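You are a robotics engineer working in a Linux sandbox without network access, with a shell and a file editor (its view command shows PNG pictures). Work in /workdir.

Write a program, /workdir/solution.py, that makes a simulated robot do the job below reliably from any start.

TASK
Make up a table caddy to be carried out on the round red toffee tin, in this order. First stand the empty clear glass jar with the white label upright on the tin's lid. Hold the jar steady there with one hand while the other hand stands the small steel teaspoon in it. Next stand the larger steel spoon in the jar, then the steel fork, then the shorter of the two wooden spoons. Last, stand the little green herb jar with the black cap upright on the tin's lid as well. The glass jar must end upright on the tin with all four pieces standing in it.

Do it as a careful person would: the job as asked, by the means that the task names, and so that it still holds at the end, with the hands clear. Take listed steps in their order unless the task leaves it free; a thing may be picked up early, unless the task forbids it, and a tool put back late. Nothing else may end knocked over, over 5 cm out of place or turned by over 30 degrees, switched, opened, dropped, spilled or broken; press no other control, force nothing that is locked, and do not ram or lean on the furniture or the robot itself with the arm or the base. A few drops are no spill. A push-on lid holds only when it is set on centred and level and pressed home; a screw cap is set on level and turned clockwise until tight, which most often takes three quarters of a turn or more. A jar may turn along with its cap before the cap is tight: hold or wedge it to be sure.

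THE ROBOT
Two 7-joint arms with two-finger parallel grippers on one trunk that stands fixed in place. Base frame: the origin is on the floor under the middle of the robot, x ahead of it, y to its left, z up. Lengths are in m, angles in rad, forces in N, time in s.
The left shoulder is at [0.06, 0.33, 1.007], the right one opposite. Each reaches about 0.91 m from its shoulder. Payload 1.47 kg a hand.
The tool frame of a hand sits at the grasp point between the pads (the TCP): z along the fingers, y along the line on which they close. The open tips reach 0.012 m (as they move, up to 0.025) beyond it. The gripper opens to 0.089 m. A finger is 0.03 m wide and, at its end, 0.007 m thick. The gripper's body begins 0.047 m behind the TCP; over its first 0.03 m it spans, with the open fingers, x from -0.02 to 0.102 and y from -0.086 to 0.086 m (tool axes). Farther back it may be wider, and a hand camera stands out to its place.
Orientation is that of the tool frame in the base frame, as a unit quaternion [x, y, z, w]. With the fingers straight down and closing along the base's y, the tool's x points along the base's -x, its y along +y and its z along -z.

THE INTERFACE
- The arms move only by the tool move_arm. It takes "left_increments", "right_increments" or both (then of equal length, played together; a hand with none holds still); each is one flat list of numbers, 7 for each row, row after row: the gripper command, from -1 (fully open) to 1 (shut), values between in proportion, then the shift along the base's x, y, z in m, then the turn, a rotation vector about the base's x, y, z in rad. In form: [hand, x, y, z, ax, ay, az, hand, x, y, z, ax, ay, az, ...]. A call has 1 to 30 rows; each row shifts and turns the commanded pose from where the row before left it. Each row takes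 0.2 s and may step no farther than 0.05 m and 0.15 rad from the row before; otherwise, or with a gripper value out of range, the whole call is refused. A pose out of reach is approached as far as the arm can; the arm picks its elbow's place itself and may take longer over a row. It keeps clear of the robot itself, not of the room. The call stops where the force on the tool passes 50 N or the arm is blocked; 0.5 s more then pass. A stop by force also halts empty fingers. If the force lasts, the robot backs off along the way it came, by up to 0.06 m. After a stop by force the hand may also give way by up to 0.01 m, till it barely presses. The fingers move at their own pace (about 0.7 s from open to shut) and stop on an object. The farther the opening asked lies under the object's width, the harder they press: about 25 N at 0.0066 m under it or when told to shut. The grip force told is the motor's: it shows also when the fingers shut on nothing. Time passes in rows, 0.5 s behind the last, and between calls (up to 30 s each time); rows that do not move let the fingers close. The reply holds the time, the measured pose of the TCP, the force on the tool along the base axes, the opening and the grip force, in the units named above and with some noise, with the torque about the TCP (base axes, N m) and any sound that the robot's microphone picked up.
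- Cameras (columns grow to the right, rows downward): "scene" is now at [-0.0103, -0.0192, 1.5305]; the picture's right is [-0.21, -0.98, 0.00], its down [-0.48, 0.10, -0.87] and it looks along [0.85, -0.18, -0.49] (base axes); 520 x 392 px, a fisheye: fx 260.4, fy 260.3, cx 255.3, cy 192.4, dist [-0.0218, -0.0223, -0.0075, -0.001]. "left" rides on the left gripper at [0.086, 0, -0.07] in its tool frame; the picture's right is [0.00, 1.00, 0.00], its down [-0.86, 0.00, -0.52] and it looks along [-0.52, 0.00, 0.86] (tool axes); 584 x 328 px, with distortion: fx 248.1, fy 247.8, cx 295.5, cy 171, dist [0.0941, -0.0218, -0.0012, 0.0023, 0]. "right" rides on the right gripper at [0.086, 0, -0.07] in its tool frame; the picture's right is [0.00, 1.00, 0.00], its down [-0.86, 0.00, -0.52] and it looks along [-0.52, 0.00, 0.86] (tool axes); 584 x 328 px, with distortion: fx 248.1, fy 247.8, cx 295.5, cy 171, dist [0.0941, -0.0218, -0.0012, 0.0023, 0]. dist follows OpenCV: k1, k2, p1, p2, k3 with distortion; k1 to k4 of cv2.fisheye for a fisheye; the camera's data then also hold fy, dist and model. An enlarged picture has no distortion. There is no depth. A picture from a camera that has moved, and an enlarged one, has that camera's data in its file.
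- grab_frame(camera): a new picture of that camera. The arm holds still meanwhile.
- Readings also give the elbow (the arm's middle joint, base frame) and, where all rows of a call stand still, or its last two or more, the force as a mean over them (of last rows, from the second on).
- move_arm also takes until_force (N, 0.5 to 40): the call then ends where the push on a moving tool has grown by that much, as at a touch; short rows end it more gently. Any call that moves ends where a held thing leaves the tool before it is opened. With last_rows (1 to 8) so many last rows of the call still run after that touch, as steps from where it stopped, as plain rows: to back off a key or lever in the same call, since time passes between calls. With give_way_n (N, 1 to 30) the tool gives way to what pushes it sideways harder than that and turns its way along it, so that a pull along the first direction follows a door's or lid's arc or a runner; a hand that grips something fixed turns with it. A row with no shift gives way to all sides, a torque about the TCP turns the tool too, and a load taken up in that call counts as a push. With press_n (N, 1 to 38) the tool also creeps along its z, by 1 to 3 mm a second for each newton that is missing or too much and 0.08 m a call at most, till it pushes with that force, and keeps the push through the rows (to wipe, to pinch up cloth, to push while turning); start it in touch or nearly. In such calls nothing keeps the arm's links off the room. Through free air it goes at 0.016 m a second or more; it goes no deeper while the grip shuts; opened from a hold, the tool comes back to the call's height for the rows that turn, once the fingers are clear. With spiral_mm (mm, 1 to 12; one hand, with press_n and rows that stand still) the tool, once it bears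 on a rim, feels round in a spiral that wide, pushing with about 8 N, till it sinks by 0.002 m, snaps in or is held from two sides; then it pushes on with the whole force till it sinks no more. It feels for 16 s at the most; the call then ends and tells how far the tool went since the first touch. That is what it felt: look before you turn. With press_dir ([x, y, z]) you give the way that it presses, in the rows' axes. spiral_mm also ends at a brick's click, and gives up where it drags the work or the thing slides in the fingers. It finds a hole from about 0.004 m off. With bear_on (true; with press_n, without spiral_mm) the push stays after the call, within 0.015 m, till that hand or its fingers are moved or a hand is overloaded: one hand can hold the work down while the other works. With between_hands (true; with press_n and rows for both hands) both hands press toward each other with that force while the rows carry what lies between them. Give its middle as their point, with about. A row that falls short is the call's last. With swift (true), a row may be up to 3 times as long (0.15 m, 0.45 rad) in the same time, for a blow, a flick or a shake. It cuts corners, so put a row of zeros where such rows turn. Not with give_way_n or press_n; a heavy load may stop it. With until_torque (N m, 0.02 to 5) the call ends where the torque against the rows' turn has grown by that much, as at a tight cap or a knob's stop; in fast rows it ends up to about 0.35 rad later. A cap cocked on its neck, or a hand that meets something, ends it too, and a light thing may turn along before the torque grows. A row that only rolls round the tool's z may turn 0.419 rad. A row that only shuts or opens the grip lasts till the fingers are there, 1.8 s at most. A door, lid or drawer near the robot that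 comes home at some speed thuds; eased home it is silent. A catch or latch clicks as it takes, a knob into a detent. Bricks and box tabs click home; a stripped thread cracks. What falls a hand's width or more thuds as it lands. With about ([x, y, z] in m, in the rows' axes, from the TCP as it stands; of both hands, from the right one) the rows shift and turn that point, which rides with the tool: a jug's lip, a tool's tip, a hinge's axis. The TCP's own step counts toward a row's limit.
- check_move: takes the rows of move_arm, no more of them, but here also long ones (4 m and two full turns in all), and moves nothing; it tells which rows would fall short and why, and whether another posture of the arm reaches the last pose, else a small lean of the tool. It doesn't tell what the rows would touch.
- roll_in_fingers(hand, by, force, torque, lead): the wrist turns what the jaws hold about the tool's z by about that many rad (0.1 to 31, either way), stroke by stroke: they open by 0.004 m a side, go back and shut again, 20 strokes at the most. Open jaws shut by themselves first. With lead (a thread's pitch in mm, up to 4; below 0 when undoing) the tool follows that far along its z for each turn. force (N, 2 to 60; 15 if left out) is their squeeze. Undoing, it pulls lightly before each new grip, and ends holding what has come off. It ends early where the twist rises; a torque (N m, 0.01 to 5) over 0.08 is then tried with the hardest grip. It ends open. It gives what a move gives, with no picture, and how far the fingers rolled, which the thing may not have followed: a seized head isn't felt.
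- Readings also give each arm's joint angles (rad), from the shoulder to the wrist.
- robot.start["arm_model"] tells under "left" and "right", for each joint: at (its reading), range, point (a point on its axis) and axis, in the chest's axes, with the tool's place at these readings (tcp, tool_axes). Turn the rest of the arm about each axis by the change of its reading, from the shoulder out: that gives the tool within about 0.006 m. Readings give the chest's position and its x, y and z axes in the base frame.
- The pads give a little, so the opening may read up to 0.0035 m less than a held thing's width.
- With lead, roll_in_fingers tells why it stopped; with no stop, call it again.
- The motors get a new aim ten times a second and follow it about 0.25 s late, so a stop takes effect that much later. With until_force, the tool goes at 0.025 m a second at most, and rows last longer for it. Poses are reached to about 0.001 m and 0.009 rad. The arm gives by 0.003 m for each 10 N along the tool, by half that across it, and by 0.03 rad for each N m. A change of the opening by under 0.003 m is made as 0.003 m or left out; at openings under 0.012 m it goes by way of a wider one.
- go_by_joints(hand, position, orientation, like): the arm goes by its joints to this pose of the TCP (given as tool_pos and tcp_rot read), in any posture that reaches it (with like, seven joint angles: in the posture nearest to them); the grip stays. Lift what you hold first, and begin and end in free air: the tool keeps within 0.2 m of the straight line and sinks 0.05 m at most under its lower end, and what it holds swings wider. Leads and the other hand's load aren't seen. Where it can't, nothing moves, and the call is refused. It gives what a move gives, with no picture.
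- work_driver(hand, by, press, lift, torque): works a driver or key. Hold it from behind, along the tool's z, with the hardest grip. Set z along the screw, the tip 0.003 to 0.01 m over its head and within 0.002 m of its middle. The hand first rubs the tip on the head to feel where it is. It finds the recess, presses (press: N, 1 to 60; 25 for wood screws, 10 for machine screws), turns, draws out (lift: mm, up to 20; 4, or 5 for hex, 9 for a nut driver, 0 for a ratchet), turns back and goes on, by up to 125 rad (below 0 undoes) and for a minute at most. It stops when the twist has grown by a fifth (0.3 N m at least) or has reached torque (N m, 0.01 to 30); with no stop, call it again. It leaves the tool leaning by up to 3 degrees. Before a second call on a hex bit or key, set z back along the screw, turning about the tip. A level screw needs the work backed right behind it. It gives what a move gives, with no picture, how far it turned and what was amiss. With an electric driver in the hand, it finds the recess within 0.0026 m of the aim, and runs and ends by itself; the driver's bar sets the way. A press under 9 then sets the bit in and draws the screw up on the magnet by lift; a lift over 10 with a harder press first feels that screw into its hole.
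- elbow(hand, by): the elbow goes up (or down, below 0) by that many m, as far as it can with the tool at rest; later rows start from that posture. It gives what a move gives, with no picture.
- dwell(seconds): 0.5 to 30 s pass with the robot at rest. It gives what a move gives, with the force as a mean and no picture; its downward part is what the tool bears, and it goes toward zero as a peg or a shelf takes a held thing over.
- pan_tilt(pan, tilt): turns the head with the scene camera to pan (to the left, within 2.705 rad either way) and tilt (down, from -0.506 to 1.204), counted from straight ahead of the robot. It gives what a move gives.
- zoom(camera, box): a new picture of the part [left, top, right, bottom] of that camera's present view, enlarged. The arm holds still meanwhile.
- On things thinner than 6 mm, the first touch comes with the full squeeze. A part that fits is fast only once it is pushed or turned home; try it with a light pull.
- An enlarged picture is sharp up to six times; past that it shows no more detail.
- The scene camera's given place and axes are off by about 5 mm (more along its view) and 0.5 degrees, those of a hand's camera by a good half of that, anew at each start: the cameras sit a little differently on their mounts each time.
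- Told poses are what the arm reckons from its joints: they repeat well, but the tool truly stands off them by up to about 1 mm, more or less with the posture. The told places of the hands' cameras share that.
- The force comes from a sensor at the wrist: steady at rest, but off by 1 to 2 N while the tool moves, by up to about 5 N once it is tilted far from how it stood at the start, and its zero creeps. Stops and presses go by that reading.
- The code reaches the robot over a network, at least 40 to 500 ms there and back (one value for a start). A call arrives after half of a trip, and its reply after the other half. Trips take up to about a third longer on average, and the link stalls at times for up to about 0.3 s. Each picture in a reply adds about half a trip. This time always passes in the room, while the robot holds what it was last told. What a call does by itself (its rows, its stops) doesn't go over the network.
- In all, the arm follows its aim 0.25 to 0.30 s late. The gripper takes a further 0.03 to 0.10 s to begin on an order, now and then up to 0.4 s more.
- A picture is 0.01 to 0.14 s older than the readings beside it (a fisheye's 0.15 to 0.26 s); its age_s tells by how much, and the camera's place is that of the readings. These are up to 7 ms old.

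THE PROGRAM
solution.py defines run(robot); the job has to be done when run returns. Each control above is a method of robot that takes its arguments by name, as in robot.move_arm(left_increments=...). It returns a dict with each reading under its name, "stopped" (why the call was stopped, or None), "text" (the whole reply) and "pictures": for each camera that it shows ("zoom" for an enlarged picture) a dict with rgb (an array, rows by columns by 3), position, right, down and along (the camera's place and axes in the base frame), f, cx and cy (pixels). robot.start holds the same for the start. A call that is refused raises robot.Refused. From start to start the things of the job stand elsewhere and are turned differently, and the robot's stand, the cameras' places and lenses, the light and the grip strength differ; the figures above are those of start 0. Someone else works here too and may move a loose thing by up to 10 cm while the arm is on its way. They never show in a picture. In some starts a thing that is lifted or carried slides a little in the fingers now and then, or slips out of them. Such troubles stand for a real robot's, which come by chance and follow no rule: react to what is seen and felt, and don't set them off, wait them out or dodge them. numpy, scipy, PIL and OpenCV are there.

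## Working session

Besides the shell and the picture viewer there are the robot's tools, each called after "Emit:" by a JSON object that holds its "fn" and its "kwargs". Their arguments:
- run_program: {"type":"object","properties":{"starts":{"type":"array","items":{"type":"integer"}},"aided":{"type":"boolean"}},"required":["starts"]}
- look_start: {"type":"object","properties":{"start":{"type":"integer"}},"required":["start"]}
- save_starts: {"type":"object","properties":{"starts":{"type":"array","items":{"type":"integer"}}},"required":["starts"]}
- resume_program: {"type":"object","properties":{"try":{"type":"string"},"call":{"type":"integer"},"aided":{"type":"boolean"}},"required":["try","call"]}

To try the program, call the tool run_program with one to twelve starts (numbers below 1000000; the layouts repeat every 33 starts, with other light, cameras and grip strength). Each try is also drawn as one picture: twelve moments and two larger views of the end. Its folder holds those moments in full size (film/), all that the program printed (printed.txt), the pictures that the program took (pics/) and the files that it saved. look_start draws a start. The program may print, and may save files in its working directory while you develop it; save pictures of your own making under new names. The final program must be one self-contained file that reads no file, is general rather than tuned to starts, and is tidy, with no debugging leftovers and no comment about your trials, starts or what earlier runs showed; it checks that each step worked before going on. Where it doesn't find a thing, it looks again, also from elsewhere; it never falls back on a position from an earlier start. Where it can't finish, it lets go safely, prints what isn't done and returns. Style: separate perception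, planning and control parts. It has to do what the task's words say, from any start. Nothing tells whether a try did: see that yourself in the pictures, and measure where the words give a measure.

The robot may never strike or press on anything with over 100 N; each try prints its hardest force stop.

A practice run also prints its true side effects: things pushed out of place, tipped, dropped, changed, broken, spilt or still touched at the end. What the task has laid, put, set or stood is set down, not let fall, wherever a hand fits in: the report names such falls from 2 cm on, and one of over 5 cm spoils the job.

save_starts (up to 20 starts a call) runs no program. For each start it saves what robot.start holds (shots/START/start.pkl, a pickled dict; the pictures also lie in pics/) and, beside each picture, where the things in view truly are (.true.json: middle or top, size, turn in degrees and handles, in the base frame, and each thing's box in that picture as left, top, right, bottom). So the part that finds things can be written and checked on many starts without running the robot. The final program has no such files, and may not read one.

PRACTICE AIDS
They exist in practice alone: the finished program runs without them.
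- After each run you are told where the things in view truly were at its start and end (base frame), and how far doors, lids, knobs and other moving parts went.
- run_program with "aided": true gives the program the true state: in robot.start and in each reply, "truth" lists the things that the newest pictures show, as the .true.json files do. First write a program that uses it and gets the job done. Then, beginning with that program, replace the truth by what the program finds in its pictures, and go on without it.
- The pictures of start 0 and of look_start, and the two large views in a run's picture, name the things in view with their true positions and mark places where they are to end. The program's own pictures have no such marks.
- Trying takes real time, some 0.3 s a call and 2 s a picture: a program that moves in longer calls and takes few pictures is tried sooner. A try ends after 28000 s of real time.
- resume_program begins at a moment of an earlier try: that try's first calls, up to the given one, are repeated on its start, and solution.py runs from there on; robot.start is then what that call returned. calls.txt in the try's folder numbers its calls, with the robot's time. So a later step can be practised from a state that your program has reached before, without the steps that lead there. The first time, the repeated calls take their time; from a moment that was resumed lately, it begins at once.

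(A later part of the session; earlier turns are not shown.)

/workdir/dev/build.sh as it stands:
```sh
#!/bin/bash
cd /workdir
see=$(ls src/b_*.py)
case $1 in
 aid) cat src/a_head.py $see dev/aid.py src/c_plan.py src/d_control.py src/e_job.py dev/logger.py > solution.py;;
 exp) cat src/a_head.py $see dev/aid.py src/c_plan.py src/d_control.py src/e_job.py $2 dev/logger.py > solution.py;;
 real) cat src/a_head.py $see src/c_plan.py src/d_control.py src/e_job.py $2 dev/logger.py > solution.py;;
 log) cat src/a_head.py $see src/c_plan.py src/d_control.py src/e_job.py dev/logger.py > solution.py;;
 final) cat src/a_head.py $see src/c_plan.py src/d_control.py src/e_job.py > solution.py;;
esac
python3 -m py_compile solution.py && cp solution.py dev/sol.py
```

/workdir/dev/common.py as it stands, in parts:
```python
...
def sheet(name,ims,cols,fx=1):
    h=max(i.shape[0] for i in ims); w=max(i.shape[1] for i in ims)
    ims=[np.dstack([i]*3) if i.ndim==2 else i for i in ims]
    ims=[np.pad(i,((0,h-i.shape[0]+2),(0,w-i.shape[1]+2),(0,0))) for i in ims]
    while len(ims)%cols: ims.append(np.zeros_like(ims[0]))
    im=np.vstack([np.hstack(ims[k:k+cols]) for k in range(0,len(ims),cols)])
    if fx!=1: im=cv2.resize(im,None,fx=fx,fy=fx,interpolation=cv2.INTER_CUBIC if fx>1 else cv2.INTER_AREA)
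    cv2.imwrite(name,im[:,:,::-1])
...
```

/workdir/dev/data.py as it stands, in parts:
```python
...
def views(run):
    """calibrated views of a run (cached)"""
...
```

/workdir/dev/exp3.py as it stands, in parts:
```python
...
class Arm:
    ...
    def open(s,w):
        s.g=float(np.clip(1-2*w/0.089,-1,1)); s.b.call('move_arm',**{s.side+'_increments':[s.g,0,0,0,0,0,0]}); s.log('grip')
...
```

```bash
cd /workdir/dev; cat data.py cand.py train2.py train3.py showf.py; cat /tmp/bash_jobs.1000/98281e30f908/stdout | tail -60
```

```text
"""all logged pictures as pinhole pictures with the truth known at that time"""
import sys,glob,pickle,os
from common import *
from lg import *
def pinhole(p):
    if p.get('dist') is None or p.get('model')=='fisheye': return p
    K=np.array([[p['f'],0,p['cx']],[0,p['fy'],p['cy']],[0,0,1]]); K2=np.array([[255.9,0,296.8],[0,255.9,169.8],[0,0,1]])
    m=cv2.initUndistortRectifyMap(K,np.array(p['dist'],float),None,K2,(584,327),cv2.CV_32FC2)[0]
    return dict(p,rgb=cv2.remap(p['rgb'],m,None,cv2.INTER_CUBIC,borderMode=cv2.BORDER_REPLICATE),f=255.9,fy=255.9,cx=296.8,cy=169.8,dist=None)
def records(run):
    out=[]; T={}; byn={e['n']:(p,l) for e,p,l in shots(run)}
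    for e in log(run):
        seen=set()
        for t in e.get('truth',[]):
            if 'centre' in t: T[t['name']]=t; seen.add(t['name'])
            elif 'top' in t: T[t['name']+' top']=t
        if e['n'] in byn:
            p,l=byn[e['n']]; out.append(dict(run=run,n=e['n'],cam=e['args']['camera'],box=e['args'].get('box'),path=p,fn=fn(e),T=dict(T),seen=seen,last={k:v for k,v in l.items() if k!='truth'}))
    return out
def pic(r): return pinhole(load(r['path']))
def runs(*pre): return [d.split('/')[-1] for p in pre for d in sorted(glob.glob(f'/workdir/runs/{p}*'))]
def allrec(*pre): return [r for run in runs(*pre) for r in records(run)]
import sol
from sol import *
NAMES={TIN:'tin of toffees',GLASS:'glass jar',HERB:'spice jar',SALT:'salt canister',**{k:k.name for k in KINDS}}
def true(r,w):
    t=r['T'].get(NAMES[w])
    if not t and w is SALT and 'salt lid' not in r['T']: t=dict(centre=np.array(truth(int(r['run'].split('start')[1])%33)['short wooden spoon']['centre'])+[0.288,-0.262,0],foot_top_z=[0.91],yaw=0)
    if not t and w is SALT and 'salt lid' in r['T']: t=dict(r['T']['salt lid'],foot_top_z=[0.91])
    if not t: return None
    z=t['foot_top_z'][0]; spot=at_height(t['centre'],WORKTOP if z<0.96 else LID); yaw=deg(t['yaw'])
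    if z>0.92 and not (abs(z-LID)<0.002 and isinstance(w,Shape)): return None
    if isinstance(w,Kind): return Piece(w,spot,yaw+(np.pi/2 if w.wooden else 0))
    if t.get('tilt',0)>60: return Vessel(w,spot,azimuth_of(np.array(t['centre'])-r['T']['glass jar top']['top']) if w is GLASS else yaw,True)
    return Vessel(w,spot,yaw)
def crop(v,things,half=0.07,size=300,centre=None):
    c=centre if centre is not None else things[0].spot+(things[0].shape.height/2*UP if isinstance(things[0],Vessel) else 0)
    uv=v.project(c); h=half*v.focal/v.to_camera(c)[2]; k=size/2/h
    im=cv2.warpAffine(v.rgb,np.float32([[k,0,size/2-k*uv[0]],[0,k,size/2-k*uv[1]]]),(size,size),flags=cv2.INTER_CUBIC)
    im=np.clip(im.astype(float)*120/max(np.percentile(im,70),20),0,255).astype(np.uint8)
    for t,col in zip(things,((0,255,255),(255,0,255),(255,255,0))):
        for nm,pt in parts_of(v,t,60).items():
            if nm in ('outline','rim','handle edge','head edge'):
                for p in v.project(pt[:,0]): cv2.circle(im,tuple(int(x) for x in np.round(((p-uv)*k+size/2)*16)),14,col,-1,cv2.LINE_AA,4)
    return im
def tool(r):
    l=r['last']; s=r['cam']; return np.array(l[s+'_tool_pos']),Rotation.from_quat(l[s+'_tcp_rot']).as_matrix(),l[s+'_finger_gap']
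def views(run):
    """calibrated views of a run (cached)"""
    f=f'/tmp/views/{run}.pkl'; os.makedirs('/tmp/views',exist_ok=True)
    if not os.path.exists(f):
        V=views0(run); head=None
        for r,v in V:
            if r['cam']=='scene' and head is None:
                t=true(r,TIN); g=sightings(v,[t],[t.spot],1)[0][1]; a,b=[(x.spot+0.078*UP-v.place)/np.linalg.norm(x.spot+0.078*UP-v.place) for x in (g,t)]
                head=Rotation.from_rotvec(np.cross(a,b)).as_matrix()
            if r['cam']=='scene': v.axes=v.axes@head.T
            elif not r['box']: v.visible[:,:4]=v.visible[:,-6:]=v.visible[:3]=v.visible[-3:]=0
        pickle.dump([(r,v.place,v.axes,v.visible.astype(bool)) for r,v in V],open(f,'wb'))
    out=[]
    for r,p,A,vis in pickle.load(open(f,'rb')):
        v=View(pic(r)); v.place,v.axes,v.visible=p,A,vis.astype(np.float32); out.append((r,v))
    return out
def views0(run):
    C={'left':HandCamera(),'right':HandCamera()}; out=[]; R=records(run)
    for r in R:
        if r['cam']=='scene':
            if r['box']: out.append((r,View(pic(r))))
        elif r['box'] and r['box'][0]>0:
            v=View(pic(r)); c=C[r['cam']]; v.place=v.place+tool(r)[1]@c.OFFSETS[c.evidence.argmax()]; out.append((r,v))
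        else:
            c=C[r['cam']]; out.append((r,c.view(pic(r),*tool(r)))); r['off']=c.OFFSETS[c.evidence.argmax()]; r['ev']=c.evidence.max()
    return out
"""global search in the survey-like views; adds the candidates to a pool"""
import os; os.environ['OMP_NUM_THREADS']='1'; os.environ['OPENBLAS_NUM_THREADS']='1'
from data import *
import time,multiprocessing as mp
cv2.setNumThreads(1)
ANCH=[np.array([x,y,WORKTOP]) for x in np.arange(0.35,0.85,0.12) for y in np.arange(-0.48,0.5,0.12)]
Z=np.zeros((1,3)); W={v:k for k,v in NAMES.items()}
def same(t,f,tol=0.012):
    if t is None or apart(t.spot,f.spot)>tol: return False
    return abs(nearest_angle(f.yaw-t.yaw,0))<0.2 if isinstance(t,Piece) else t.fallen==f.fallen
def pick(run):
    V=views(run)
    if run.startswith('011'): return [V[i] for i in (0,1,2,4,7,9)]
    S=[(r,v) for r,v in V if 'survey' in r['fn']]
    return S[:2]+[x for x in S[2:] if x[0]['box'][0]>190][1::2][:2]
def hide(r,v,w):
    t=true(r,w)
    if t is not None and w in (TIN,HERB,SALT) and v.shows(t.spot,0.1): v.hide(t.hull(24))
def share(v,t): return float(means_along(v,np.concatenate([p for n,p in parts_of(v,t,60).items() if n in('outline','handle edge','head edge')]),busy,Z,0.0006)[1][0])
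def job(a):
    run,whats=a; out=[]
    for r,v in pick(run):
        for w in (TIN,HERB,SALT,GLASS,*KINDS):
            t=true(r,w)
            if NAMES[w] in whats or whats==['all']:
                t0=time.time(); ex=Piece(w,Z[0],0) if isinstance(w,Kind) else Vessel(w,Z[0])
                C=sightings(v,[ex],ANCH); dt=time.time()-t0; shown=t is not None and v.shows(t.spot) and t.spot[2]<0.95 and not getattr(t,'fallen',0) and share(v,t)>0.75
                if shown and not any(same(t,f) for q,f in C): C.append(refined(v,t,0.004)+('missed',))
                out.append(dict(run=run,n=r['n'],cam=r['cam'],what=NAMES[w],shown=shown,dt=dt,C=[dict(q=c[0],ok=same(t,c[1]),missed=len(c)>2,spot=c[1].spot,yaw=c[1].yaw,on=[NAMES[o] for o in NAMES if true(r,o) is not None and apart(true(r,o).spot,c[1].spot)<0.05]) for c in C]))
            hide(r,v,w)
    return out
def report(O):
    for w in NAMES.values():
        for cam in ('scene','hand'):
            L=[o for o in O if o['what']==w and (o['cam']=='scene')==(cam=='scene')]
            if not L: continue
            P=sorted(max([c['q'] for c in o['C'] if c['ok']],default=-9) for o in L if o['shown']); F=sorted([(c['q'],np.round(c['spot'][:2],2).tolist(),c['on']) for o in L for c in o['C'] if not c['ok'] and not c['on']],key=lambda e:-e[0])
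            G=sorted([(c['q'],c['on'][0]) for o in L for c in o['C'] if not c['ok'] and c['on'] and w not in c['on']],key=lambda e:-e[0])
            print(w[:8].ljust(8),cam[0],'n%d miss%d t%.1f'%(len(P),sum(c['missed'] for o in L for c in o['C']),np.mean([o['dt'] for o in L])),'T',np.round(P[:4],1),'med %.1f'%np.median(P),'| F',*['%.1f@%s'%(f[0],f[1]) for f in F[:3]],*['%.1f:%s'%(g[0],g[1][:5]) for g in G[:2]])
if __name__=='__main__':
    with mp.Pool(2) as p: O=sum(p.map(job,[(r,sys.argv[2:]) for r in runs('011','010')],1),[])
    pickle.dump(O,open(sys.argv[1],'wb')); report(O)
"""steel pieces: true vs clutter (absolute) and true vs rival on the same piece (ranking)"""
from train import *
ST=(TEASPOON,SPOON,FORK); K=[(p,l) for p in cutlery_parts(SPOON,120) for l in LAY[:7] if not(p.endswith('edge') and l in LAY[3:])]
def collect(a):
    run,O=a; out=[]
    for r,v in views(run):
        if r['cam']=='scene' and 'survey' not in r['fn']: continue
        if not run.startswith('011') and r['cam']=='scene' and not any(o['n']==r['n'] for o in O) and r['n']%3: continue
        for w in (TIN,HERB,SALT): hide(r,v,w)
        T={w:true(r,w) for w in KINDS}; tag=(run,r['n'],r['cam'])
        onp=lambda f:[w for w,t in T.items() if t is not None and np.linalg.norm(t.spine(np.linspace(0,w.length,30))[:,None,:2]-f.spine(np.linspace(0,f.kind.length,8))[None,:,:2],axis=2).min(0).__lt__(0.012).mean()>0.3]
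        for w in ST:
            t=T[w]
            if t is not None and v.shows(t.spot) and share(v,t)>0.75 and w.name in r['seen'] and (r['cam']=='scene' or v.to_camera(t.spot)[2]/np.linalg.norm(t.spot-v.place)>0.7 and (v.place[2]-0.91)/np.linalg.norm(t.spot-v.place)>0.7):
                f=refined(v,t,0.003)[1]; f=f if same(t,f,0.007) else t; h=heading(t.yaw); R=[shifted(f,s*0.014*h) for s in(-1,1)]+[refined(v,replace(f,yaw=f.yaw+np.pi))[1]]
                R+=[refined(v,Piece(k,f.spot+s*h*(w.length-k.length)/2,f.yaw))[1] for k in ST if k is not w for s in(-1,1)]
                R+=[g for o in O if o['n']==r['n'] and W[o['what']] in ST for c in o['C'] for g in [mk(W[o['what']],c)] if w in onp(g) and not(g.kind is w and same(t,g,0.014))]
                out.append((tag,'pos',w.name,feats(v,f,K),[(g.kind.name,feats(v,g,K)) for g in R],f.spot))
            for o in O:
                if o['n']==r['n'] and o['what']==w.name:
                    for c in o['C']:
                        g=mk(w,c)
                        if not onp(g) and all(t is None or apart(t.spot,g.spot)>0.03 for t in T.values()): out.append((tag,'neg',w.name,feats(v,g,K),[],g.spot))
    return out
if __name__=='__main__':
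    n=int(sys.argv[1]); O=sum([pickle.load(open(f,'rb')) for f in sys.argv[2:]],[])
    if O:
        with mp.Pool(2) as p: D=sum(p.map(collect,[(r,[o for o in O if o['run']==r]) for r in runs(*os.environ.get('RUNS','011,010,007_start19,007_start4').split(','))],1),[])
        pickle.dump(D,open('/tmp/D2.pkl','wb'))
    D=pickle.load(open('/tmp/D2.pkl','rb')); fk=lambda n:int(n=='fork'); nk=len(K); lev=np.zeros((2,nk))
    for g in(0,1):
        m=[np.sum([d[3] for d in D if d[1]==s and fk(d[2])==g],0) for s in('pos','neg')]; lev[g]=np.mean([x[:,0]/x[:,1] for x in m],0)
    def vec(n,F):
        x=np.zeros((2,nk+1)); g=fk(n); x[g,:nk]=F[:,0]-lev[g]*F[:,1]; x[g,nk]=F[:,1].mean(); return x
    P=[d for d in D if d[1]=='pos']; N=[d for d in D if d[1]=='neg']; XP=np.array([vec(d[2],d[3]) for d in P]); XN=np.array([vec(d[2],d[3]) for d in N])
    RI=[(i,j) for i,d in enumerate(P) for j in range(len(d[4]))]; XR=np.array([XP[i]-vec(*P[i][4][j]) for i,j in RI])
    A0=np.concatenate([XP,-XN,XR]); sw=np.r_[np.ones(len(XP)),0.6*np.ones(len(XN)),0.3*np.ones(len(XR))]; lam=float(os.environ.get('LAM',0.04))
    def fit2(S,w0=None):
        A=A0[:,:,S+[nk]].reshape(len(A0),-1); reg=np.tile(np.r_[np.ones(len(S)),0.01],2)*lam
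        w=np.zeros(A.shape[1])
        for _ in range(12):
            z=A@w-1.5; p=1/(1+np.exp(np.clip(z,-40,40))); w=w-np.linalg.solve((A*(sw*p*(1-p))[:,None]).T@A+2*np.diag(reg),-(A.T@(sw*p))+2*reg*w)
        return w.reshape(2,-1),(sw*np.logaddexp(0,1.5-A@w)).sum()+reg@(w*w)
    S=[]
    for i in range(n):
        c=min((fit2(S+[k])[1],k) for k in range(nk) if k not in S); S.append(c[1]); print('%s/%s %.0f'%(K[c[1]][0],K[c[1]][1].__name__,c[0]),end='; ')
    w,_=fit2(S); sc=lambda X:(X[:,:,S+[nk]]*w).sum((1,2)); print()
    for g in(0,1):
        lv=lev[g,S]-w[g,-1]*np.sign(w[g,:-1])/np.abs(w[g,:-1]).sum(); print(', '.join('("%s", %s, %.0f, %.2f)'%(K[k][0],K[k][1].__name__,a,b) for k,a,b in zip(S,w[g],lv)))
    zp,zn,zr=sc(XP),sc(XN),sc(XR)
    for k in ST:
        for cam in(0,1):
            z=np.sort([a for a,d in zip(zp,P) if d[2]==k.name and (d[0][2]!='scene')==cam]); q=np.sort([a for a,d in zip(zn,N) if d[2]==k.name and (d[0][2]!='scene')==cam])[::-1]
            rr=np.sort([a for a,(i,j) in zip(zr,RI) if P[i][2]==k.name and (P[i][0][2]!='scene')==cam and j>1])
            print(k.name[:5],'sh'[cam],len(z),'T',z[:4].round(1),np.median(z).round(1),'F',q[:4].round(1),'rival margin',rr[:5].round(1))
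    for i in np.argsort(zp)[:3]: print(P[i][:3],zp[i].round(1))
    for i in np.argsort(-zn)[:4]: print(N[i][:3],N[i][5].round(2),zn[i].round(1))
"""train3.py GROUP N pools...: true vs clutter (absolute) and true vs rival at the same place (ranking); patches src/b_see.py"""
from train import *
import re,subprocess
TAB={'steel':['SPOON_CUES','FORK_CUES'],'wood':['WOOD_CUES'],'glass':['GLASS_CUES'],'herb':['HERB_CUES'],'salt':['SALT_CUES']}
RUNS=os.environ.get('RUNS','011,010,007_start19,007_start4').split(',')
def overlap(t,f):
    if isinstance(t,Vessel) or isinstance(f,Vessel): return isinstance(t,Vessel) and isinstance(f,Vessel) and t.what is f.what and apart(t.spot,f.spot)<0.04
    return (np.linalg.norm(t.spine(np.linspace(0,t.kind.length,30))[:,None,:2]-f.spine(np.linspace(0,f.kind.length,8))[None,:,:2],axis=2).min(0)<0.012).mean()>0.3
def collect(a):
    run,g,O=a; out=[]; K=keys(g); G=GROUPS[g]; rng=np.random.default_rng(0); last=None
    for r,v in views(run):
        if r['cam']=='scene' and 'survey' not in r['fn']: continue
        if run.startswith('007') and r['n']>(60 if '19' in run else 156 if g=='glass' else 100): continue
        if not run.startswith('011') and r['cam']=='scene' and not any(o['n']==r['n'] for o in O) and r['n']%3: continue
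        if g=='salt' and r['cam']!='scene': continue
        for w in (TIN,HERB,SALT):
            if w in G: break
            t=true(r,G[0])
            if not(w is TIN and t is not None and t.spot[2]>0.95): hide(r,v,w)
        T={w:true(r,w) for w in NAMES}; tag=(run,r['n'],r['cam']); C=[mk(W[o['what']],c) for o in O if o['n']==r['n'] and W[o['what']] in G for c in o['C']]
        for w in G:
            t=T[w]
            if t is None or not v.shows(t.spot) or share(v,t)<0.75 or NAMES[w] not in r['seen']|{'salt canister'}: continue
            if w is GLASS and t.spot[2]>0.95 and r['cam']=='scene': continue
            if isinstance(w,Kind) and (v.place[2]-0.91)/np.linalg.norm(t.spot-v.place)<0.65: continue
            if w in(GLASS,HERB) and r['cam']!='scene' and r['last'][r['cam']+'_finger_gap']<0.06: continue
            f=refined(v,t,0.003)[1]; f=f if same(t,f,0.007 if isinstance(w,Kind) else 0.004) else t; h=heading(t.yaw)
            if isinstance(w,Kind):
                R=[shifted(f,s*0.014*h) for s in(-1,1)]+[refined(v,replace(f,yaw=f.yaw+np.pi))[1]]+[shifted(f,s*0.005*heading(t.yaw+np.pi/2)) for s in(-1,1)]
                R+=[refined(v,Piece(k,f.spot+s*h*(w.length-k.length)/2,f.yaw))[1] for k in G if k is not w for s in(-1,1)]
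            else:
                R=[shifted(f,(0.008 if r['cam']=='scene' else 0.004)*heading(a)) for a in rng.uniform(0,7)+np.arange(4)*np.pi/2]
                if f.fallen: R+=[refined(v,replace(f,yaw=f.yaw+np.pi))[1]]
            R+=[c for c in C if overlap(t,c) and not(c.what is w and same(t,c,0.014))]
            out.append((tag,'pos',NAMES[w],feats(v,f,K),[(NAMES[c.what],feats(v,c,K)) for c in R],f.spot))
        for c in C:
            if not any(T[w] is not None and overlap(T[w],c) for w in G): out.append((tag,'neg',NAMES[c.what],feats(v,c,K),[],c.spot))
    return out
if __name__=='__main__':
    g,n=sys.argv[1],int(sys.argv[2]); O=sum([pickle.load(open(f,'rb')) for f in sys.argv[3:]],[]); K=keys(g); ng=len(TAB[g])
    if O:
        with mp.Pool(2) as p: D=sum(p.map(collect,[(r,g,[o for o in O if o['run']==r]) for r in runs(*RUNS)],1),[])
        pickle.dump(D,open(f'/tmp/D_{g}.pkl','wb'))
    D=pickle.load(open(f'/tmp/D_{g}.pkl','rb')); fk=lambda n:int(n=='fork'); nk=len(K); lev=np.zeros((ng,nk))
    for j in range(ng):
        m=[np.sum([d[3] for d in D if d[1]==s and fk(d[2])==j],0) for s in('pos','neg')]; lev[j]=np.mean([x[:,0]/x[:,1] for x in m],0)
    def vec(n,F):
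        x=np.zeros((ng,nk+1)); j=fk(n); x[j,:nk]=F[:,0]-lev[j]*F[:,1]; x[j,nk]=F[:,1].mean(); return x
    P=[d for d in D if d[1]=='pos']; N=[d for d in D if d[1]=='neg']; XP=np.array([vec(d[2],d[3]) for d in P]); XN=np.array([vec(d[2],d[3]) for d in N])
    RI=[(i,j) for i,d in enumerate(P) for j in range(len(d[4]))]; XR=np.array([XP[i]-vec(*P[i][4][j]) for i,j in RI])
    A0=np.concatenate([XP,-XN,XR]); sw=np.r_[1.5*np.ones(len(XP)),0.5*np.ones(len(XN)),0.25*np.ones(len(XR))]; lam=float(os.environ.get('LAM',0.04)); mg=np.r_[np.full(len(XP)+len(XN),2.5),np.full(len(XR),1.5)]
    def fit2(S):
        A=np.concatenate([A0[:,j,S[j]+[nk]] for j in range(ng)],1); reg=np.concatenate([np.r_[np.ones(len(s)),0.01] for s in S])*lam; w=np.zeros(A.shape[1])
        loss=lambda w:(sw*np.logaddexp(0,mg-A@w)).sum()+reg@(w*w); l=loss(w)
        for _ in range(14):
            p=1/(1+np.exp(np.clip(A@w-mg,-40,40))); d=np.linalg.solve((A*(sw*p*(1-p))[:,None]).T@A+2*np.diag(reg),-(A.T@(sw*p))+2*reg*w); t=1
            while loss(w-t*d)>l and t>0.01: t/=2
            w=w-t*d; l2=loss(w)
            if l-l2<0.02: l=l2; break
            l=l2
        return np.split(w,np.cumsum([len(s)+1 for s in S])[:-1]),l
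    S=[[] for j in range(ng)]; add=lambda S,j,k:[s+[k] if i==j else s for i,s in enumerate(S)]
    for i in range(n+3):
        for j in range(ng): c=min((fit2(add(S,j,k))[1],k) for k in range(nk) if k not in S[j]); S=add(S,j,c[1])
    for i in range(3):
        for j in range(ng): c=min((fit2([[x for x in s if x!=k or i!=j] for i,s in enumerate(S)])[1],k) for k in S[j]); S[j].remove(c[1])
    w,l=fit2(S); sc=lambda X:sum(X[:,j,S[j]+[nk]]@w[j] for j in range(ng)); src=open('/workdir/src/b_see.py').read(); print(g,'loss %.0f'%l)
    for j in range(ng):
        lv=lev[j,S[j]]-w[j][-1]*np.sign(w[j][:-1])/np.abs(w[j][:-1]).sum(); line=TAB[g][j]+' = ('+', '.join('("%s", %s, %.0f, %.2f)'%(K[k][0],K[k][1].__name__,a,b) for k,a,b in sorted(zip(S[j],w[j],lv)))+')'
        src=re.sub(r'^'+TAB[g][j]+r' = .*$',line,src,flags=re.M)
        if not os.environ.get('Q'): print(line)
    if not os.environ.get('DRY'): open('/workdir/src/b_see.py','w').write(src); subprocess.run(['/workdir/dev/build.sh','aid'])
    zp,zn,zr=sc(XP),sc(XN),sc(XR)
    for k in GROUPS[g]:
        for cam in(0,1):
            sel=lambda d:d[2]==NAMES[k] and (d[0][2]!='scene')==cam
            z=np.sort([a for a,d in zip(zp,P) if sel(d)]); q=np.sort([a for a,d in zip(zn,N) if sel(d)])[::-1]; rr=np.sort([a for a,(i,j) in zip(zr,RI) if sel(P[i]) and j>4])
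            if len(z): print(k.name[:5],'sh'[cam],len(z),'T',z[:4].round(1),np.median(z).round(1),'F',q[:4].round(1),'rival',rr[:4].round(1))
    if not os.environ.get('Q'): print([(P[i][0][:2],P[i][2][:4],zp[i].round(1)) for i in np.argsort(zp)[:3]],[(N[i][0][:2],N[i][2][:4],N[i][5][:2].round(2).tolist(),zn[i].round(1)) for i in np.argsort(-zn)[:3]])
from data import *
O=pickle.load(open(sys.argv[1],'rb')); ims=[]; W={v:k for k,v in NAMES.items()}; cache={}
def view(o):
    if o['run'] not in cache: cache[o['run']]={r['n']:r for r in records(o['run'])}
    return cache[o['run']][o['n']]
VV={}
def get(o):
    if o['run'] not in VV: VV[o['run']]={r['n']:v for r,v in views(o['run'])}
    return VV[o['run']][o['n']]
for w in sys.argv[2:]:
    L=[o for o in O if o['what']==w]; seen=[]; F=[]
    for q,o,c in sorted([(c['q'],o,c) for o in L for c in o['C'] if not c['ok'] and not c['on']],key=lambda e:-e[0]):
        if all(apart(c['spot'],s)>0.07 for s in seen): seen.append(c['spot']); F.append((q,o,c))
    P=sorted([max([(c['q'],o,c) for c in o['C'] if c['ok']],key=lambda e:e[0]) for o in L if o['shown'] and any(c['ok'] for c in o['C'])],key=lambda e:e[0])
    for q,o,c in F[:8]+P[:8]:
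        k=W[w]; t=Piece(k,c['spot'],c['yaw']) if isinstance(k,Kind) else Vessel(k,c['spot'],c['yaw']); im=crop(get(o),[t],0.62*k.length if isinstance(k,Kind) else 0.09,220)
        cv2.putText(im,'%.2f %s/%d'%(q,o['run'][9:],o['n']),(2,14),0,0.5,(0,255,0) if c['ok'] else (255,60,60),2); ims.append(im)
sheet('/workdir/dev/v.png',ims,8)
tin of t s n21 miss0 t0.1 T [8.3 8.7 8.7 9. ] med 11.4 | F 0.4@[0.4, 0.17] 0.4@[0.4, 0.17] 0.4@[0.36, 0.17] -0.6:short -0.7:spice
tin of t h n25 miss0 t0.1 T [7.9 8.9 9.1 9.2] med 12.3 | F 1.2@[0.33, 0.02] 1.1@[0.28, -0.05] 1.1@[0.28, -0.05] 0.5:spice 0.3:salt 
glass ja s n15 miss7 t0.8 T [-7.3 -1.6 -1.6  0.9] med 5.0 | F 2.8@[0.45, -0.07] 2.0@[0.43, -0.04] 1.6@[0.81, 0.18] 2.1:salt  1.9:salt 
glass ja h n12 miss0 t0.8 T [5.5 8.3 8.5 9.5] med 11.0 | F 5.8@[0.44, -0.18] 4.9@[0.45, -0.18] 1.7@[0.46, -0.04] 2.2:tin o 2.2:tin o
spice ja s n21 miss21 t0.3 T [-11.7  -3.    2.6   3.9] med 4.7 | F 1.7@[0.8, -0.04] 1.0@[0.83, 0.17] 0.9@[0.89, 0.17] 0.0:salt  0.0:salt 
spice ja h n14 miss12 t0.2 T [-2.2  0.1  0.9  1.1] med 5.3 | F 1.9@[0.41, -0.06] 1.9@[0.41, -0.06] 1.9@[0.38, -0.06] 0.4:teasp 0.3:salt 
salt can s n17 miss6 t0.1 T [1.9 3.2 3.3 3.4] med 4.8 | F 1.9@[0.82, -0.05] 1.9@[0.89, -0.05] 1.9@[0.73, -0.05] 0.6:tin o 0.6:tin o
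salt can h n11 miss11 t0.1 T [-18.5 -15.3 -12.5 -11.4] med -9.9 | F 2.7@[0.55, -0.25] 2.1@[0.61, -0.29] 2.1@[0.61, -0.29] 1.3:spice 1.2:tin o
teaspoon s n18 miss18 t2.2 T [-30.4  -4.1  -2.1  -1.9] med -0.1 | F 6.0@[0.46, 0.13] 5.6@[0.46, 0.08] 4.9@[0.58, 0.14] 9.2:spoon 8.9:spoon
teaspoon h n35 miss23 t2.1 T [-2.2 -1.7  0.6  0.8] med 4.9 | F 7.8@[0.7, -0.3] 7.8@[0.7, -0.3] 7.7@[0.39, 0.14] 11.9:spoon 10.3:spoon
spoon    s n15 miss1 t2.2 T [5.7 5.8 6.6 7.1] med 8.3 | F 5.1@[0.45, 0.12] 5.0@[0.45, 0.11] 4.8@[0.44, 0.3] 2.3:tin o 2.2:tin o
spoon    h n25 miss2 t2.1 T [4.  6.2 7.1 7.4] med 11.3 | F 8.9@[0.5, 0.13] 7.8@[0.7, -0.28] 7.5@[0.46, 0.06] 9.1:fork 8.3:fork
fork     s n15 miss4 t2.2 T [-2.5  2.9  3.3  4.2] med 6.3 | F 5.3@[0.5, 0.55] 5.0@[0.65, 0.55] 5.0@[0.65, 0.55] 2.1:spoon 2.0:spoon
fork     h n24 miss2 t2.1 T [3.6 6.2 7.5 7.9] med 10.2 | F 8.1@[0.54, 0.18] 7.9@[0.54, 0.17] 7.6@[0.54, 0.17] 5.8:short 5.7:short
short wo s n15 miss4 t1.4 T [1.8 4.6 4.9 5.5] med 7.9 | F 7.4@[0.57, 0.09] 7.2@[0.41, -0.04] 7.1@[0.55, 0.1] 7.8:salt  7.7:salt 
short wo h n12 miss5 t1.3 T [2.2 5.3 6.3 6.6] med 7.3 | F 10.2@[0.77, -0.37] 10.0@[0.75, -0.4] 9.9@[0.39, 0.25] 6.0:tin o 6.0:spice
steel loss 2819
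SPOON_CUES = (("handle", border, -9, 0.05), ("handle", coloured, -12, 0.09), ("handle edge", faint_edges, 22, 0.61), ("head", busy, 30, 0.68), ("head", border, -10, 0.21), ("head", tan, 10, 0.36), ("beyond", edges, 5, 0.03), ("beyond", odd, -8, 0.21), ("by the handle", faint_edges, 13, 0.19), ("by the handle", tan, -18, -0.00), ("by the head", faint_edges, 11, 0.32), ("by the head", coloured, -17, 0.05))
FORK_CUES = (("handle", border, -32, 0.07), ("handle", coloured, -14, 0.22), ("handle edge", faint_edges, 24, 0.80), ("head", border, -40, 0.08), ("head edge", faint_edges, 27, 0.74), ("beyond", faint_edges, 3, 0.16), ("round", faint_edges, 18, 0.22), ("by the handle", faint_edges, 15, 0.43), ("by the handle", odd, -19, 0.06), ("by the handle", border, -26, 0.04), ("by the handle", coloured, -21, 0.05), ("by the head", coloured, -26, 0.07))
teasp s 17 T [-14.5  -9.9  -8.7  -8. ] -3.5 F [5.5 3.7 2.9 2.8] rival [-0.   0.8  2.2  3.3]
teasp h 90 T [-16.7 -13.7 -11.8 -11.8] 2.1 F [4.8 4.  3.5 2.7] rival [-8.  -1.3 -0.4  1.7]
spoon s 21 T [6.4 7.4 9.1 9.3] 10.9 F [2.5 2.4 1.9 1. ] rival [-0.2 -0.2  0.6  0.8]
spoon h 59 T [-7.2 -4.  -3.9 -3.8] 6.6 F [3.2 3.  2.9 2.9] rival [-3.5 -3.1 -3.  -2.5]
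fork s 21 T [-9.6 -4.2  0.1  0.8] 4.8 F [8.9 7.7 7.7 6.8] rival [-6.5 -5.4 -4.8 -4.5]
fork h 54 T [-2.7 -0.7 -0.1 -0. ] 7.5 F [4.1 4.  3.9 3.4] rival [-2.1 -1.8 -1.3 -1.1]
[(('011_start41', 20), 'teas', np.float64(-16.7)), (('011_start36', 7), 'teas', np.float64(-14.5)), (('011_start36', 22), 'teas', np.float64(-13.7))] [(('010_start11', 6), 'fork', [0.5, 0.55], np.float64(8.9)), (('010_start11', 6), 'fork', [0.66, 0.55], np.float64(7.7)), (('010_start11', 6), 'fork', [0.66, 0.55], np.float64(7.7))]
wood loss 512
WOOD_CUES = (("handle", faint_edges, 34, 0.85), ("handle", busy, -18, 0.26), ("handle", odd, 23, 0.92), ("handle", border, -37, 0.09), ("head", odd, 23, 0.84), ("head edge", faint_edges, 16, 0.52), ("beyond", border, -6, -0.00), ("round", coloured, -19, -0.01))
short s 21 T [0.7 2.  3.9 3.9] 5.8 F [ 0.  -0.3 -0.3 -0.4] rival [15.5 19.3 21.4]
short h 22 T [-4.6 -4.3 -3.4 -0.2] 3.3 F [1.4 1.2 0.8 0.8] rival [-2.4 -2.2 -2.2 -1.4]
[(('007_start19', 10), 'shor', np.float64(-4.6)), (('010_start3', 104), 'shor', np.float64(-4.3)), (('010_start19', 144), 'shor', np.float64(-3.4))] [(('011_start41', 11), 'shor', [0.54, 0.18], np.float64(1.4)), (('011_start41', 11), 'shor', [0.54, 0.17], np.float64(1.2)), (('011_start41', 11), 'shor', [0.54, 0.29], np.float64(0.8))]
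glass loss 1771
GLASS_CUES = (("foot", tinted, 20, 0.57), ("foot", odd, -13, 0.17), ("inside", faint_edges, 18, 0.40), ("inside", coloured, -19, 0.04), ("outline", faint_edges, 14, 0.55), ("outside", odd, -8, 0.24), ("body", tinted, 23, 0.59), ("body", border, -15, 0.07), ("body", odd, 16, 0.25))
glass s 15 T [-11.8  -4.5  -3.7  -1. ] 1.4 F [0.2 0.2 0.2 0.1] rival [9.2 9.2]
glass h 53 T [-14.8 -13.3 -13.  -10.7] 6.5 F [2.6 1.9 1.8 1.7] rival []
[(('010_start11', 38), 'glas', np.float64(-14.8)), (('007_start4', 30), 'glas', np.float64(-13.3)), (('010_start3', 39), 'glas', np.float64(-13.0))] [(('011_start36', 10), 'glas', [0.69, -0.1], np.float64(2.6)), (('011_start36', 10), 'glas', [0.69, -0.07], np.float64(1.9)), (('011_start36', 19), 'glas', [0.62, -0.01], np.float64(1.8))]
herb loss 1395
HERB_CUES = (("rim", faint_edges, 23, 0.63), ("rim", dark, 18, 0.86), ("rim", tan, -25, 0.05), ("top", faint_edges, 26, 0.28), ("top", coloured, -34, 0.06), ("top", tan, -33, 0.05), ("outline", faint_edges, 25, 0.65), ("body", tan, -25, 0.02))
herb  s 29 T [-15.6  -9.6  -4.9   0.5] 3.4 F [5.8 2.6 0.8 0.3] rival [32.3 34.6 36.3]
herb  h 21 T [-1.9 -0.8 -0.2  0.1] 4.8 F [4.2 4.2 4.2 4.2] rival []
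[(('011_start48', 5), 'spic', np.float64(-15.6)), (('011_start53', 5), 'spic', np.float64(-9.6)), (('011_start38', 6), 'spic', np.float64(-4.9))] [(('011_start56', 6), 'spic', [0.85, -0.01], np.float64(5.8)), (('011_start43', 22), 'spic', [0.41, -0.06], np.float64(4.2)), (('011_start43', 22), 'spic', [0.41, -0.06], np.float64(4.2))]
salt loss 609
SALT_CUES = (("top", dark, 19, 0.90), ("outline", faint_edges, 18, 0.46), ("outside", coloured, -18, -0.03), ("body", tan, 19, 0.73), ("body", dark, -20, 0.03))
salt  s 21 T [-4.   0.6  1.3  2.3] 3.8 F [0.4 0.3 0.2 0.2] rival [5.1 5.5 6.7]
[(('010_start3', 99), 'salt', np.float64(-4.0)), (('010_start3', 81), 'salt', np.float64(0.6)), (('011_start41', 5), 'salt', np.float64(1.3))] [(('011_start36', 7), 'salt', [0.9, 0.18], np.float64(0.4)), (('011_start48', 5), 'salt', [0.83, 0.18], np.float64(0.3)), (('011_start53', 5), 'salt', [0.42, -0.06], np.float64(0.2))]
```

```bash
cd /workdir; python3 - <<'E'
import re
s=open('src/b_see.py').read()
T=dict(
GLASS_CUES='(("outline", faint_edges, 12, 0.4), ("just outside", faint_edges, -8, 0.1), ("rim", faint_edges, 7, 0.3), ("foot", faint_edges, 3, 0.1), ("inside", tinted, 4, 0.5), ("outside", tinted, -4, 0.4))',
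HERB_CUES='(("body", green, 8, 0.3), ("outside", green, -10, 0.1), ("top", dark, 4, 0.7), ("top", green, -4, 0.1), ("outline", edges, 8, 0.3), ("just outside", edges, -4, 0.1), ("rim", edges, 3, 0.2))',
SALT_CUES='(("body", tan, 8, 0.5), ("outside", tan, -8, 0.2), ("top", tan, -6, 0.2), ("outline", edges, 10, 0.3), ("rim", edges, 6, 0.4))',
WOOD_CUES='(("handle edge", edges, 4, 0.3), ("head edge", edges, 4, 0.3), ("head", tan, 6, 0.5), ("handle", tan, 6, 0.5), ("by the handle", tan, -6, 0.2), ("by the head", tan, -6, 0.2))',
SPOON_CUES='(("ends", busy, 10, 0.47), ("head edge", faint_edges, 6, 0.44), ("beyond", busy, -11, 0.20), ("handle", faint_edges, 3, 0.48), ("round", edges, -8, 0.04), ("head", busy, 14, 0.54), ("head", faint_edges, -7, 0.30), ("round", busy, -9, 0.13), ("handle edge", faint_edges, 8, 0.49), ("ends", odd, 4, 0.55))',
FORK_CUES='(("ends", busy, 3, 0.45), ("head edge", faint_edges, 8, 0.58), ("beyond", busy, -4, 0.22), ("handle", faint_edges, 5, 0.55), ("round", edges, -5, 0.04), ("head", faint_edges, 4, 0.50), ("ends", faint_edges, 9, 0.47), ("round", busy, -5, 0.11), ("handle edge", faint_edges, 3, 0.54), ("ends", odd, 3, 0.46), ("handle", coloured, 6, 0.16))')
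for k,v in T.items(): s=re.sub(r'^'+k+r' = .*$',k+' = '+v,s,flags=re.M)
open('src/b_see.py','w').write(s)
E
cp src/b_see.py /tmp/b_see_restored.py; dev/build.sh aid; cat dev/train.py dev/common.py dev/lg.py dev/util.py dev/exp4.py; cd dev; python3 - <<'E'
from data import *
ims=[]
for run in ('011_start36','011_start41','011_start53'):
    V=views(run)
    for i in (0,1): ims.append(V[i][1].rgb)
sheet('/workdir/dev/v.png',ims,3)
E
```

```text
"""fit cue weights: train.py GROUP NCUES pools..."""
from cand import *
from scipy.optimize import minimize
LAY=[edges,faint_edges,busy,odd,border,coloured,tan,dark,green,tinted,red]
GROUPS={'steel':(TEASPOON,SPOON,FORK),'wood':(WOODEN_SPOON,),'glass':(GLASS,),'herb':(HERB,),'salt':(SALT,)}
def keys(g):
    if g in('steel','wood'): return [(p,l) for p in cutlery_parts(SPOON,120) for l in LAY[:7] if not(p.endswith('edge') and l in LAY[3:])]
    L={'glass':[edges,faint_edges,busy,tinted,coloured,border,odd],'herb':[edges,faint_edges,busy,green,dark,coloured,tan,odd],'salt':[edges,faint_edges,busy,tan,dark,coloured,green]}[g]
    return [(p,l) for p in ('rim','top','foot','inside','outline','just outside','outside','body') for l in L if not(p=='foot' and g!='glass')]
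def feats(v,t,K):
    P=parts_of(v,t,120); return np.array([means_along(v,P[p],l,Z,0.0006)[:,0] for p,l in K])
def mk(w,c): return Piece(w,c['spot'],c['yaw']) if isinstance(w,Kind) else Vessel(w,c['spot'],c['yaw'],c.get('fallen',False))
def collect(a):
    run,g,O=a; K=keys(g); out=[]; rng=np.random.default_rng(0)
    for r,v in views(run):
        if r['cam']=='scene' and 'survey' not in r['fn']: continue
        if not run.startswith('011') and r['cam']=='scene' and not any(o['n']==r['n'] for o in O) and r['n']%3: continue
        for w in (TIN,HERB,SALT,GLASS,*KINDS):
            if w in GROUPS[g]:
                t=true(r,w); rows=[]
                busyjar=w is GLASS and t is not None and t.spot[2]>0.95 and true(r,TEASPOON) is None
                if t is not None and v.shows(t.spot) and share(v,t)>0.7 and not busyjar and not (w is SALT and r['cam']!='scene') and NAMES[w] in r['seen']|{'salt canister'}:
                    f=refined(v,t,0.003)[1]; f=f if same(t,f,0.007) else t; rows.append((f,1))
                    if isinstance(w,Kind):
                        h=heading(t.yaw)
                        rows+=[(shifted(f,s*0.015*h),0) for s in(-1,1)]+[(refined(v,replace(f,yaw=f.yaw+np.pi))[1],0)]
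                        for k in GROUPS[g]:
                            if k is not w:
                                for s in(-1,1): rows.append((refined(v,Piece(k,f.spot+s*h*(w.length-k.length)/2,f.yaw))[1],0))
                    else: rows+=[(shifted(f,0.009*heading(rng.uniform(0,7))),0) for s in(-1,1)]
                for o in O:
                    if o['n']==r['n'] and o['what']==NAMES[w] and not (w is SALT and r['cam']!='scene'): rows+=[(mk(w,c),0) for c in o['C'] if not same(t,mk(w,c),0.02)]
                out+=[(run,r['n'],r['cam'],NAMES[w],y,feats(v,f,K),f.spot) for f,y in rows]
            hide(r,v,w)
    return out
def fit(X,V,y,lam=0.02):
    A=np.column_stack([X,V]); sw=np.where(y>0,1.0,0.6)
    def L(w):
        z=A@w; s=2*y-1; m=np.logaddexp(0,-s*z+1.0); p=1/(1+np.exp(np.clip(s*z-1.0,-50,50))); r=np.r_[w[:-1],0.1*w[-1]]
        return (sw*m).sum()+lam*r@r,-(A*(sw*s*p)[:,None]).sum(0)+2*lam*np.r_[w[:-1],0.01*w[-1]]
    o=minimize(L,np.zeros(A.shape[1]),jac=True,method='L-BFGS-B'); return o.x,o.fun
if __name__=='__main__':
    g,n=sys.argv[1],int(sys.argv[2]); O=sum([pickle.load(open(f,'rb')) for f in sys.argv[3:]],[]); K=keys(g)
    with mp.Pool(2) as p: D=sum(p.map(collect,[(r,g,[o for o in O if o['run']==r]) for r in runs(*os.environ.get('RUNS','011,010,007_start19,007_start4').split(','))],1),[])
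    pickle.dump((D,[(p,l.__name__) for p,l in K]),open(f'/tmp/D_{g}.pkl','wb'))
    y=np.array([d[4] for d in D]); F=np.array([d[5] for d in D]); M,Vis=F[...,0],F[...,1]
    mt=M[y>0].sum(0)/Vis[y>0].sum(0); mf=M[y==0].sum(0)/Vis[y==0].sum(0); lev=(mt+mf)/2; X=M-lev*Vis; V=Vis.mean(1); S=[]; lam=float(os.environ.get('LAM',0.05))
    for i in range(n):
        c=min((fit(X[:,S+[k]],V,y,lam)[1],k) for k in range(len(K)) if k not in S); S.append(c[1]); print('%s/%s %.0f'%(K[c[1]][0],K[c[1]][1].__name__,c[0]),end='; ')
    w,_=fit(X[:,S],V,y,lam); lv=lev[S]-w[-1]*np.sign(w[:-1])/np.abs(w[:-1]).sum(); z=(M[:,S]-lv*Vis[:,S])@w[:-1]
    print('\n'+', '.join('("%s", %s, %.0f, %.2f)'%(K[k][0],K[k][1].__name__,a,b) for k,a,b in zip(S,w,lv)))
    print('pos',y.sum(),np.sort(z[y>0])[:8].round(1),np.median(z[y>0]).round(1),'neg',(y==0).sum(),np.sort(z[y==0])[::-1][:10].round(1))
    for i in np.argsort(np.where(y>0,z,99))[:3].tolist()+np.argsort(np.where(y>0,99,-z))[:3].tolist(): print(' ',D[i][:5],D[i][6].round(2),z[i].round(1))
import json,pickle,glob,numpy as np
def truth(s):
    d={}
    for c in ('scene','right','left'):
        for t in json.load(open(f'/workdir/shots/{s}/pics/000_{c}.true.json'))['things']:
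            if 'centre' in t: d[t['name']]=t
    return d
def start(s): return pickle.load(open(f'/workdir/shots/{s}/start.pkl','rb'))
import cv2
from base import View
def load(path):
    p=json.load(open(path+'.json')); p['rgb']=cv2.imread(path+'.png')[:,:,::-1].copy(); return p
def ortho(v,c,half,z,res,hy=None):
    hy=hy or half
    xs=np.arange(half,-half,-res); ys=np.arange(hy,-hy,-res)
    X,Y=np.meshgrid(xs+c[0],ys+c[1],indexing='ij')
    uv=v.project(np.stack([X,Y,np.full_like(X,z)],-1)).astype(np.float32)
    return cv2.remap(v.rgb,uv[...,0],uv[...,1],cv2.INTER_LINEAR)
def show(name,*ims,fx=1):
    h=max(i.shape[0] for i in ims)
    ims=[np.dstack([i]*3) if i.ndim==2 else i for i in ims]
    im=np.hstack([np.pad(i,((0,h-i.shape[0]),(0,2),(0,0))) for i in ims])
    if fx!=1: im=cv2.resize(im,None,fx=fx,fy=fx,interpolation=cv2.INTER_CUBIC if fx>1 else cv2.INTER_AREA)
    cv2.imwrite(name,im[:,:,::-1])
def sheet(name,ims,cols,fx=1):
    h=max(i.shape[0] for i in ims); w=max(i.shape[1] for i in ims)
    ims=[np.dstack([i]*3) if i.ndim==2 else i for i in ims]
    ims=[np.pad(i,((0,h-i.shape[0]+2),(0,w-i.shape[1]+2),(0,0))) for i in ims]
    while len(ims)%cols: ims.append(np.zeros_like(ims[0]))
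    im=np.vstack([np.hstack(ims[k:k+cols]) for k in range(0,len(ims),cols)])
    if fx!=1: im=cv2.resize(im,None,fx=fx,fy=fx,interpolation=cv2.INTER_CUBIC if fx>1 else cv2.INTER_AREA)
    cv2.imwrite(name,im[:,:,::-1])
def pics(run):
    d=glob.glob(f'/workdir/runs/{run}*')[0]
    return [f[:-4] for f in sorted(glob.glob(d+'/pics/*.png'))]
import sys,json,glob,numpy as np
from scipy.spatial.transform import Rotation as R
def log(run): return [json.loads(l) for l in open(glob.glob(f'/workdir/runs/{run}*')[0]+'/log.jsonl')]
def pose(d,h):
    M=R.from_quat(d[h+'_tcp_rot']).as_matrix(); az=np.arctan2(M[0,1],-M[1,1]); l=np.arctan2(M[:2,2]@[np.cos(az),np.sin(az)],-M[2,2])
    return '%s(%.3f %.3f %.3f|%4.0f %2.0f) g%.1f F%s'%(h[0].upper(),*d[h+'_tool_pos'],np.degrees(az),np.degrees(l),d[h+'_finger_gap']*1e3,np.round(d[h+'_force']).astype(int).tolist())
def shots(run):
    """calls with pictures: (log entry, picture path, last readings)"""
    d=glob.glob(f'/workdir/runs/{run}*')[0]; P=[f[:-4] for f in sorted(glob.glob(d+'/pics/*.png'),key=lambda f:int(f.split('/')[-1].split('_')[0])) if not f.split('/')[-1].startswith('000_')]
    out=[]; last={}; L=log(run)
    for e in L:
        if 'left_tool_pos' in e: last=e
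        if e['n'] and e['pics']: out.append((e,last))
    P=P[len(P)-len(out):]
    return [(e,p,l) for (e,l),p in zip(out,P)]
def fn(e): return [s.split(':')[0] for s in e['stack']]
if __name__=='__main__':
    L=log(sys.argv[1]); a,b=int(sys.argv[2]),int(sys.argv[3]); names=sys.argv[4:]
    for d in L[a:b]:
        st=[s for s in d['stack'] if s.split(':')[0] not in('f','call','send','run_rows','move','attempt','make','run','<module>','_run')][:3]
        s='%d %s %s'%(d['n'],d['call'][:6],'<'.join(x.split(':')[0][:9] if i<len(st)-1 else x for i,x in enumerate(st[:2])))
        if 'left_tool_pos' in d and d['call']!='pan_tilt':
            hs=[h for h in('left','right') if h+'_increments' in d['args'] or d['args'].get('hand')==h]
            s+=' t%.0f '%d['clock']+' '.join(pose(d,h) for h in hs)+(' STOP '+d['stopped'][:28] if d.get('stopped') else '')+(' '+str(d['heard'])[:30] if d['heard'] else '')
        for t in d.get('truth',[]):
            if t['name'] in names and 'centre' in t and d['pics']: s+=' [%s %s %.0f]'%(t['name'][:5],np.round(t['centre'],3).tolist(),t['yaw'])
        print(s)
from common import *
from lg import *
import sol
def rot_ortho(v,c,yaw,half,z,res):
    a=np.arange(half,-half,-res); A,B=np.meshgrid(a,a,indexing='ij')
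    P=np.array([c[0],c[1],z])+A[...,None]*sol.heading(yaw)+B[...,None]*sol.heading(yaw+np.pi/2)
    uv=v.project(P).astype(np.float32); return cv2.remap(v.rgb,uv[...,0],uv[...,1],cv2.INTER_CUBIC)
def grid(im,res,step=0.01):
    im=im.copy(); n=im.shape[0]; k=step/res
    for i in np.arange(n/2%k,n,k):
        i=int(round(i)); L=14 if abs(i-n/2)<1 else 6; im[i:i+1,:L]=(255,0,0); im[:L,i:i+1]=(255,0,0);im[i:i+1,-L:]=(255,0,0); im[-L:,i:i+1]=(255,0,0)
    return im
def boost(im,m=130): return np.clip(im.astype(float)*m/np.median(im),0,255).astype(np.uint8)
def tr(e,name):
    for t in e.get('truth',[]):
        if t['name']==name and 'centre' in t: return t


def run(robot):
    c=Caddy(robot); S=c.sight; S.turn_head(); c.clear_hands(); c.survey(); R,L=c.right,c.left; T=c.things
    def full(arm): c.link.call('zoom',camera=arm.side,box=[0,0,584,328])
    def near(arm): c.link.call('zoom',camera=arm.side,box=[146,82,438,246])
    try:
        R.go(camera_over(T[TIN].spot,0.36)); S.hand_view(R); full(R)
        R.go(camera_over(T[GLASS].spot,0.36)); S.hand_view(R); near(R)
        p=plan_jar(R,T[GLASS],glass_seat(T[TIN]),deg([0,12,24,85,100]),c.posts(GLASS))
        R.go(*p.reach[:2],step=0.03); S.hand_view(R); R.go(R.pose.at(TRAVEL+0.03))
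        R.go(camera_over(T[HERB].spot+[0.06,0,0],0.33)); S.hand_view(R)
        h=Pinch(TEASPOON.grips[0]).reach(T[TEASPOON],2.0)[0]; R.set_opening(PINCH_OPENING); R.go(h.at(TRAVEL),h.at(1.045)); S.hand_view(R)
        L.go(camera_over(T[SPOON].spot+[0.05,0,0],0.33)); S.hand_view(L)
        k=KINDS[1+int(abs(T[TIN].spot[0])*1e4)%3]; h=Pinch(k.grips[0]).reach(T[k],0.0)[0]; L.set_opening(PINCH_OPENING); L.go(h.at(TRAVEL),h); S.hand_view(L)
    except Setback as s: print(s)
```

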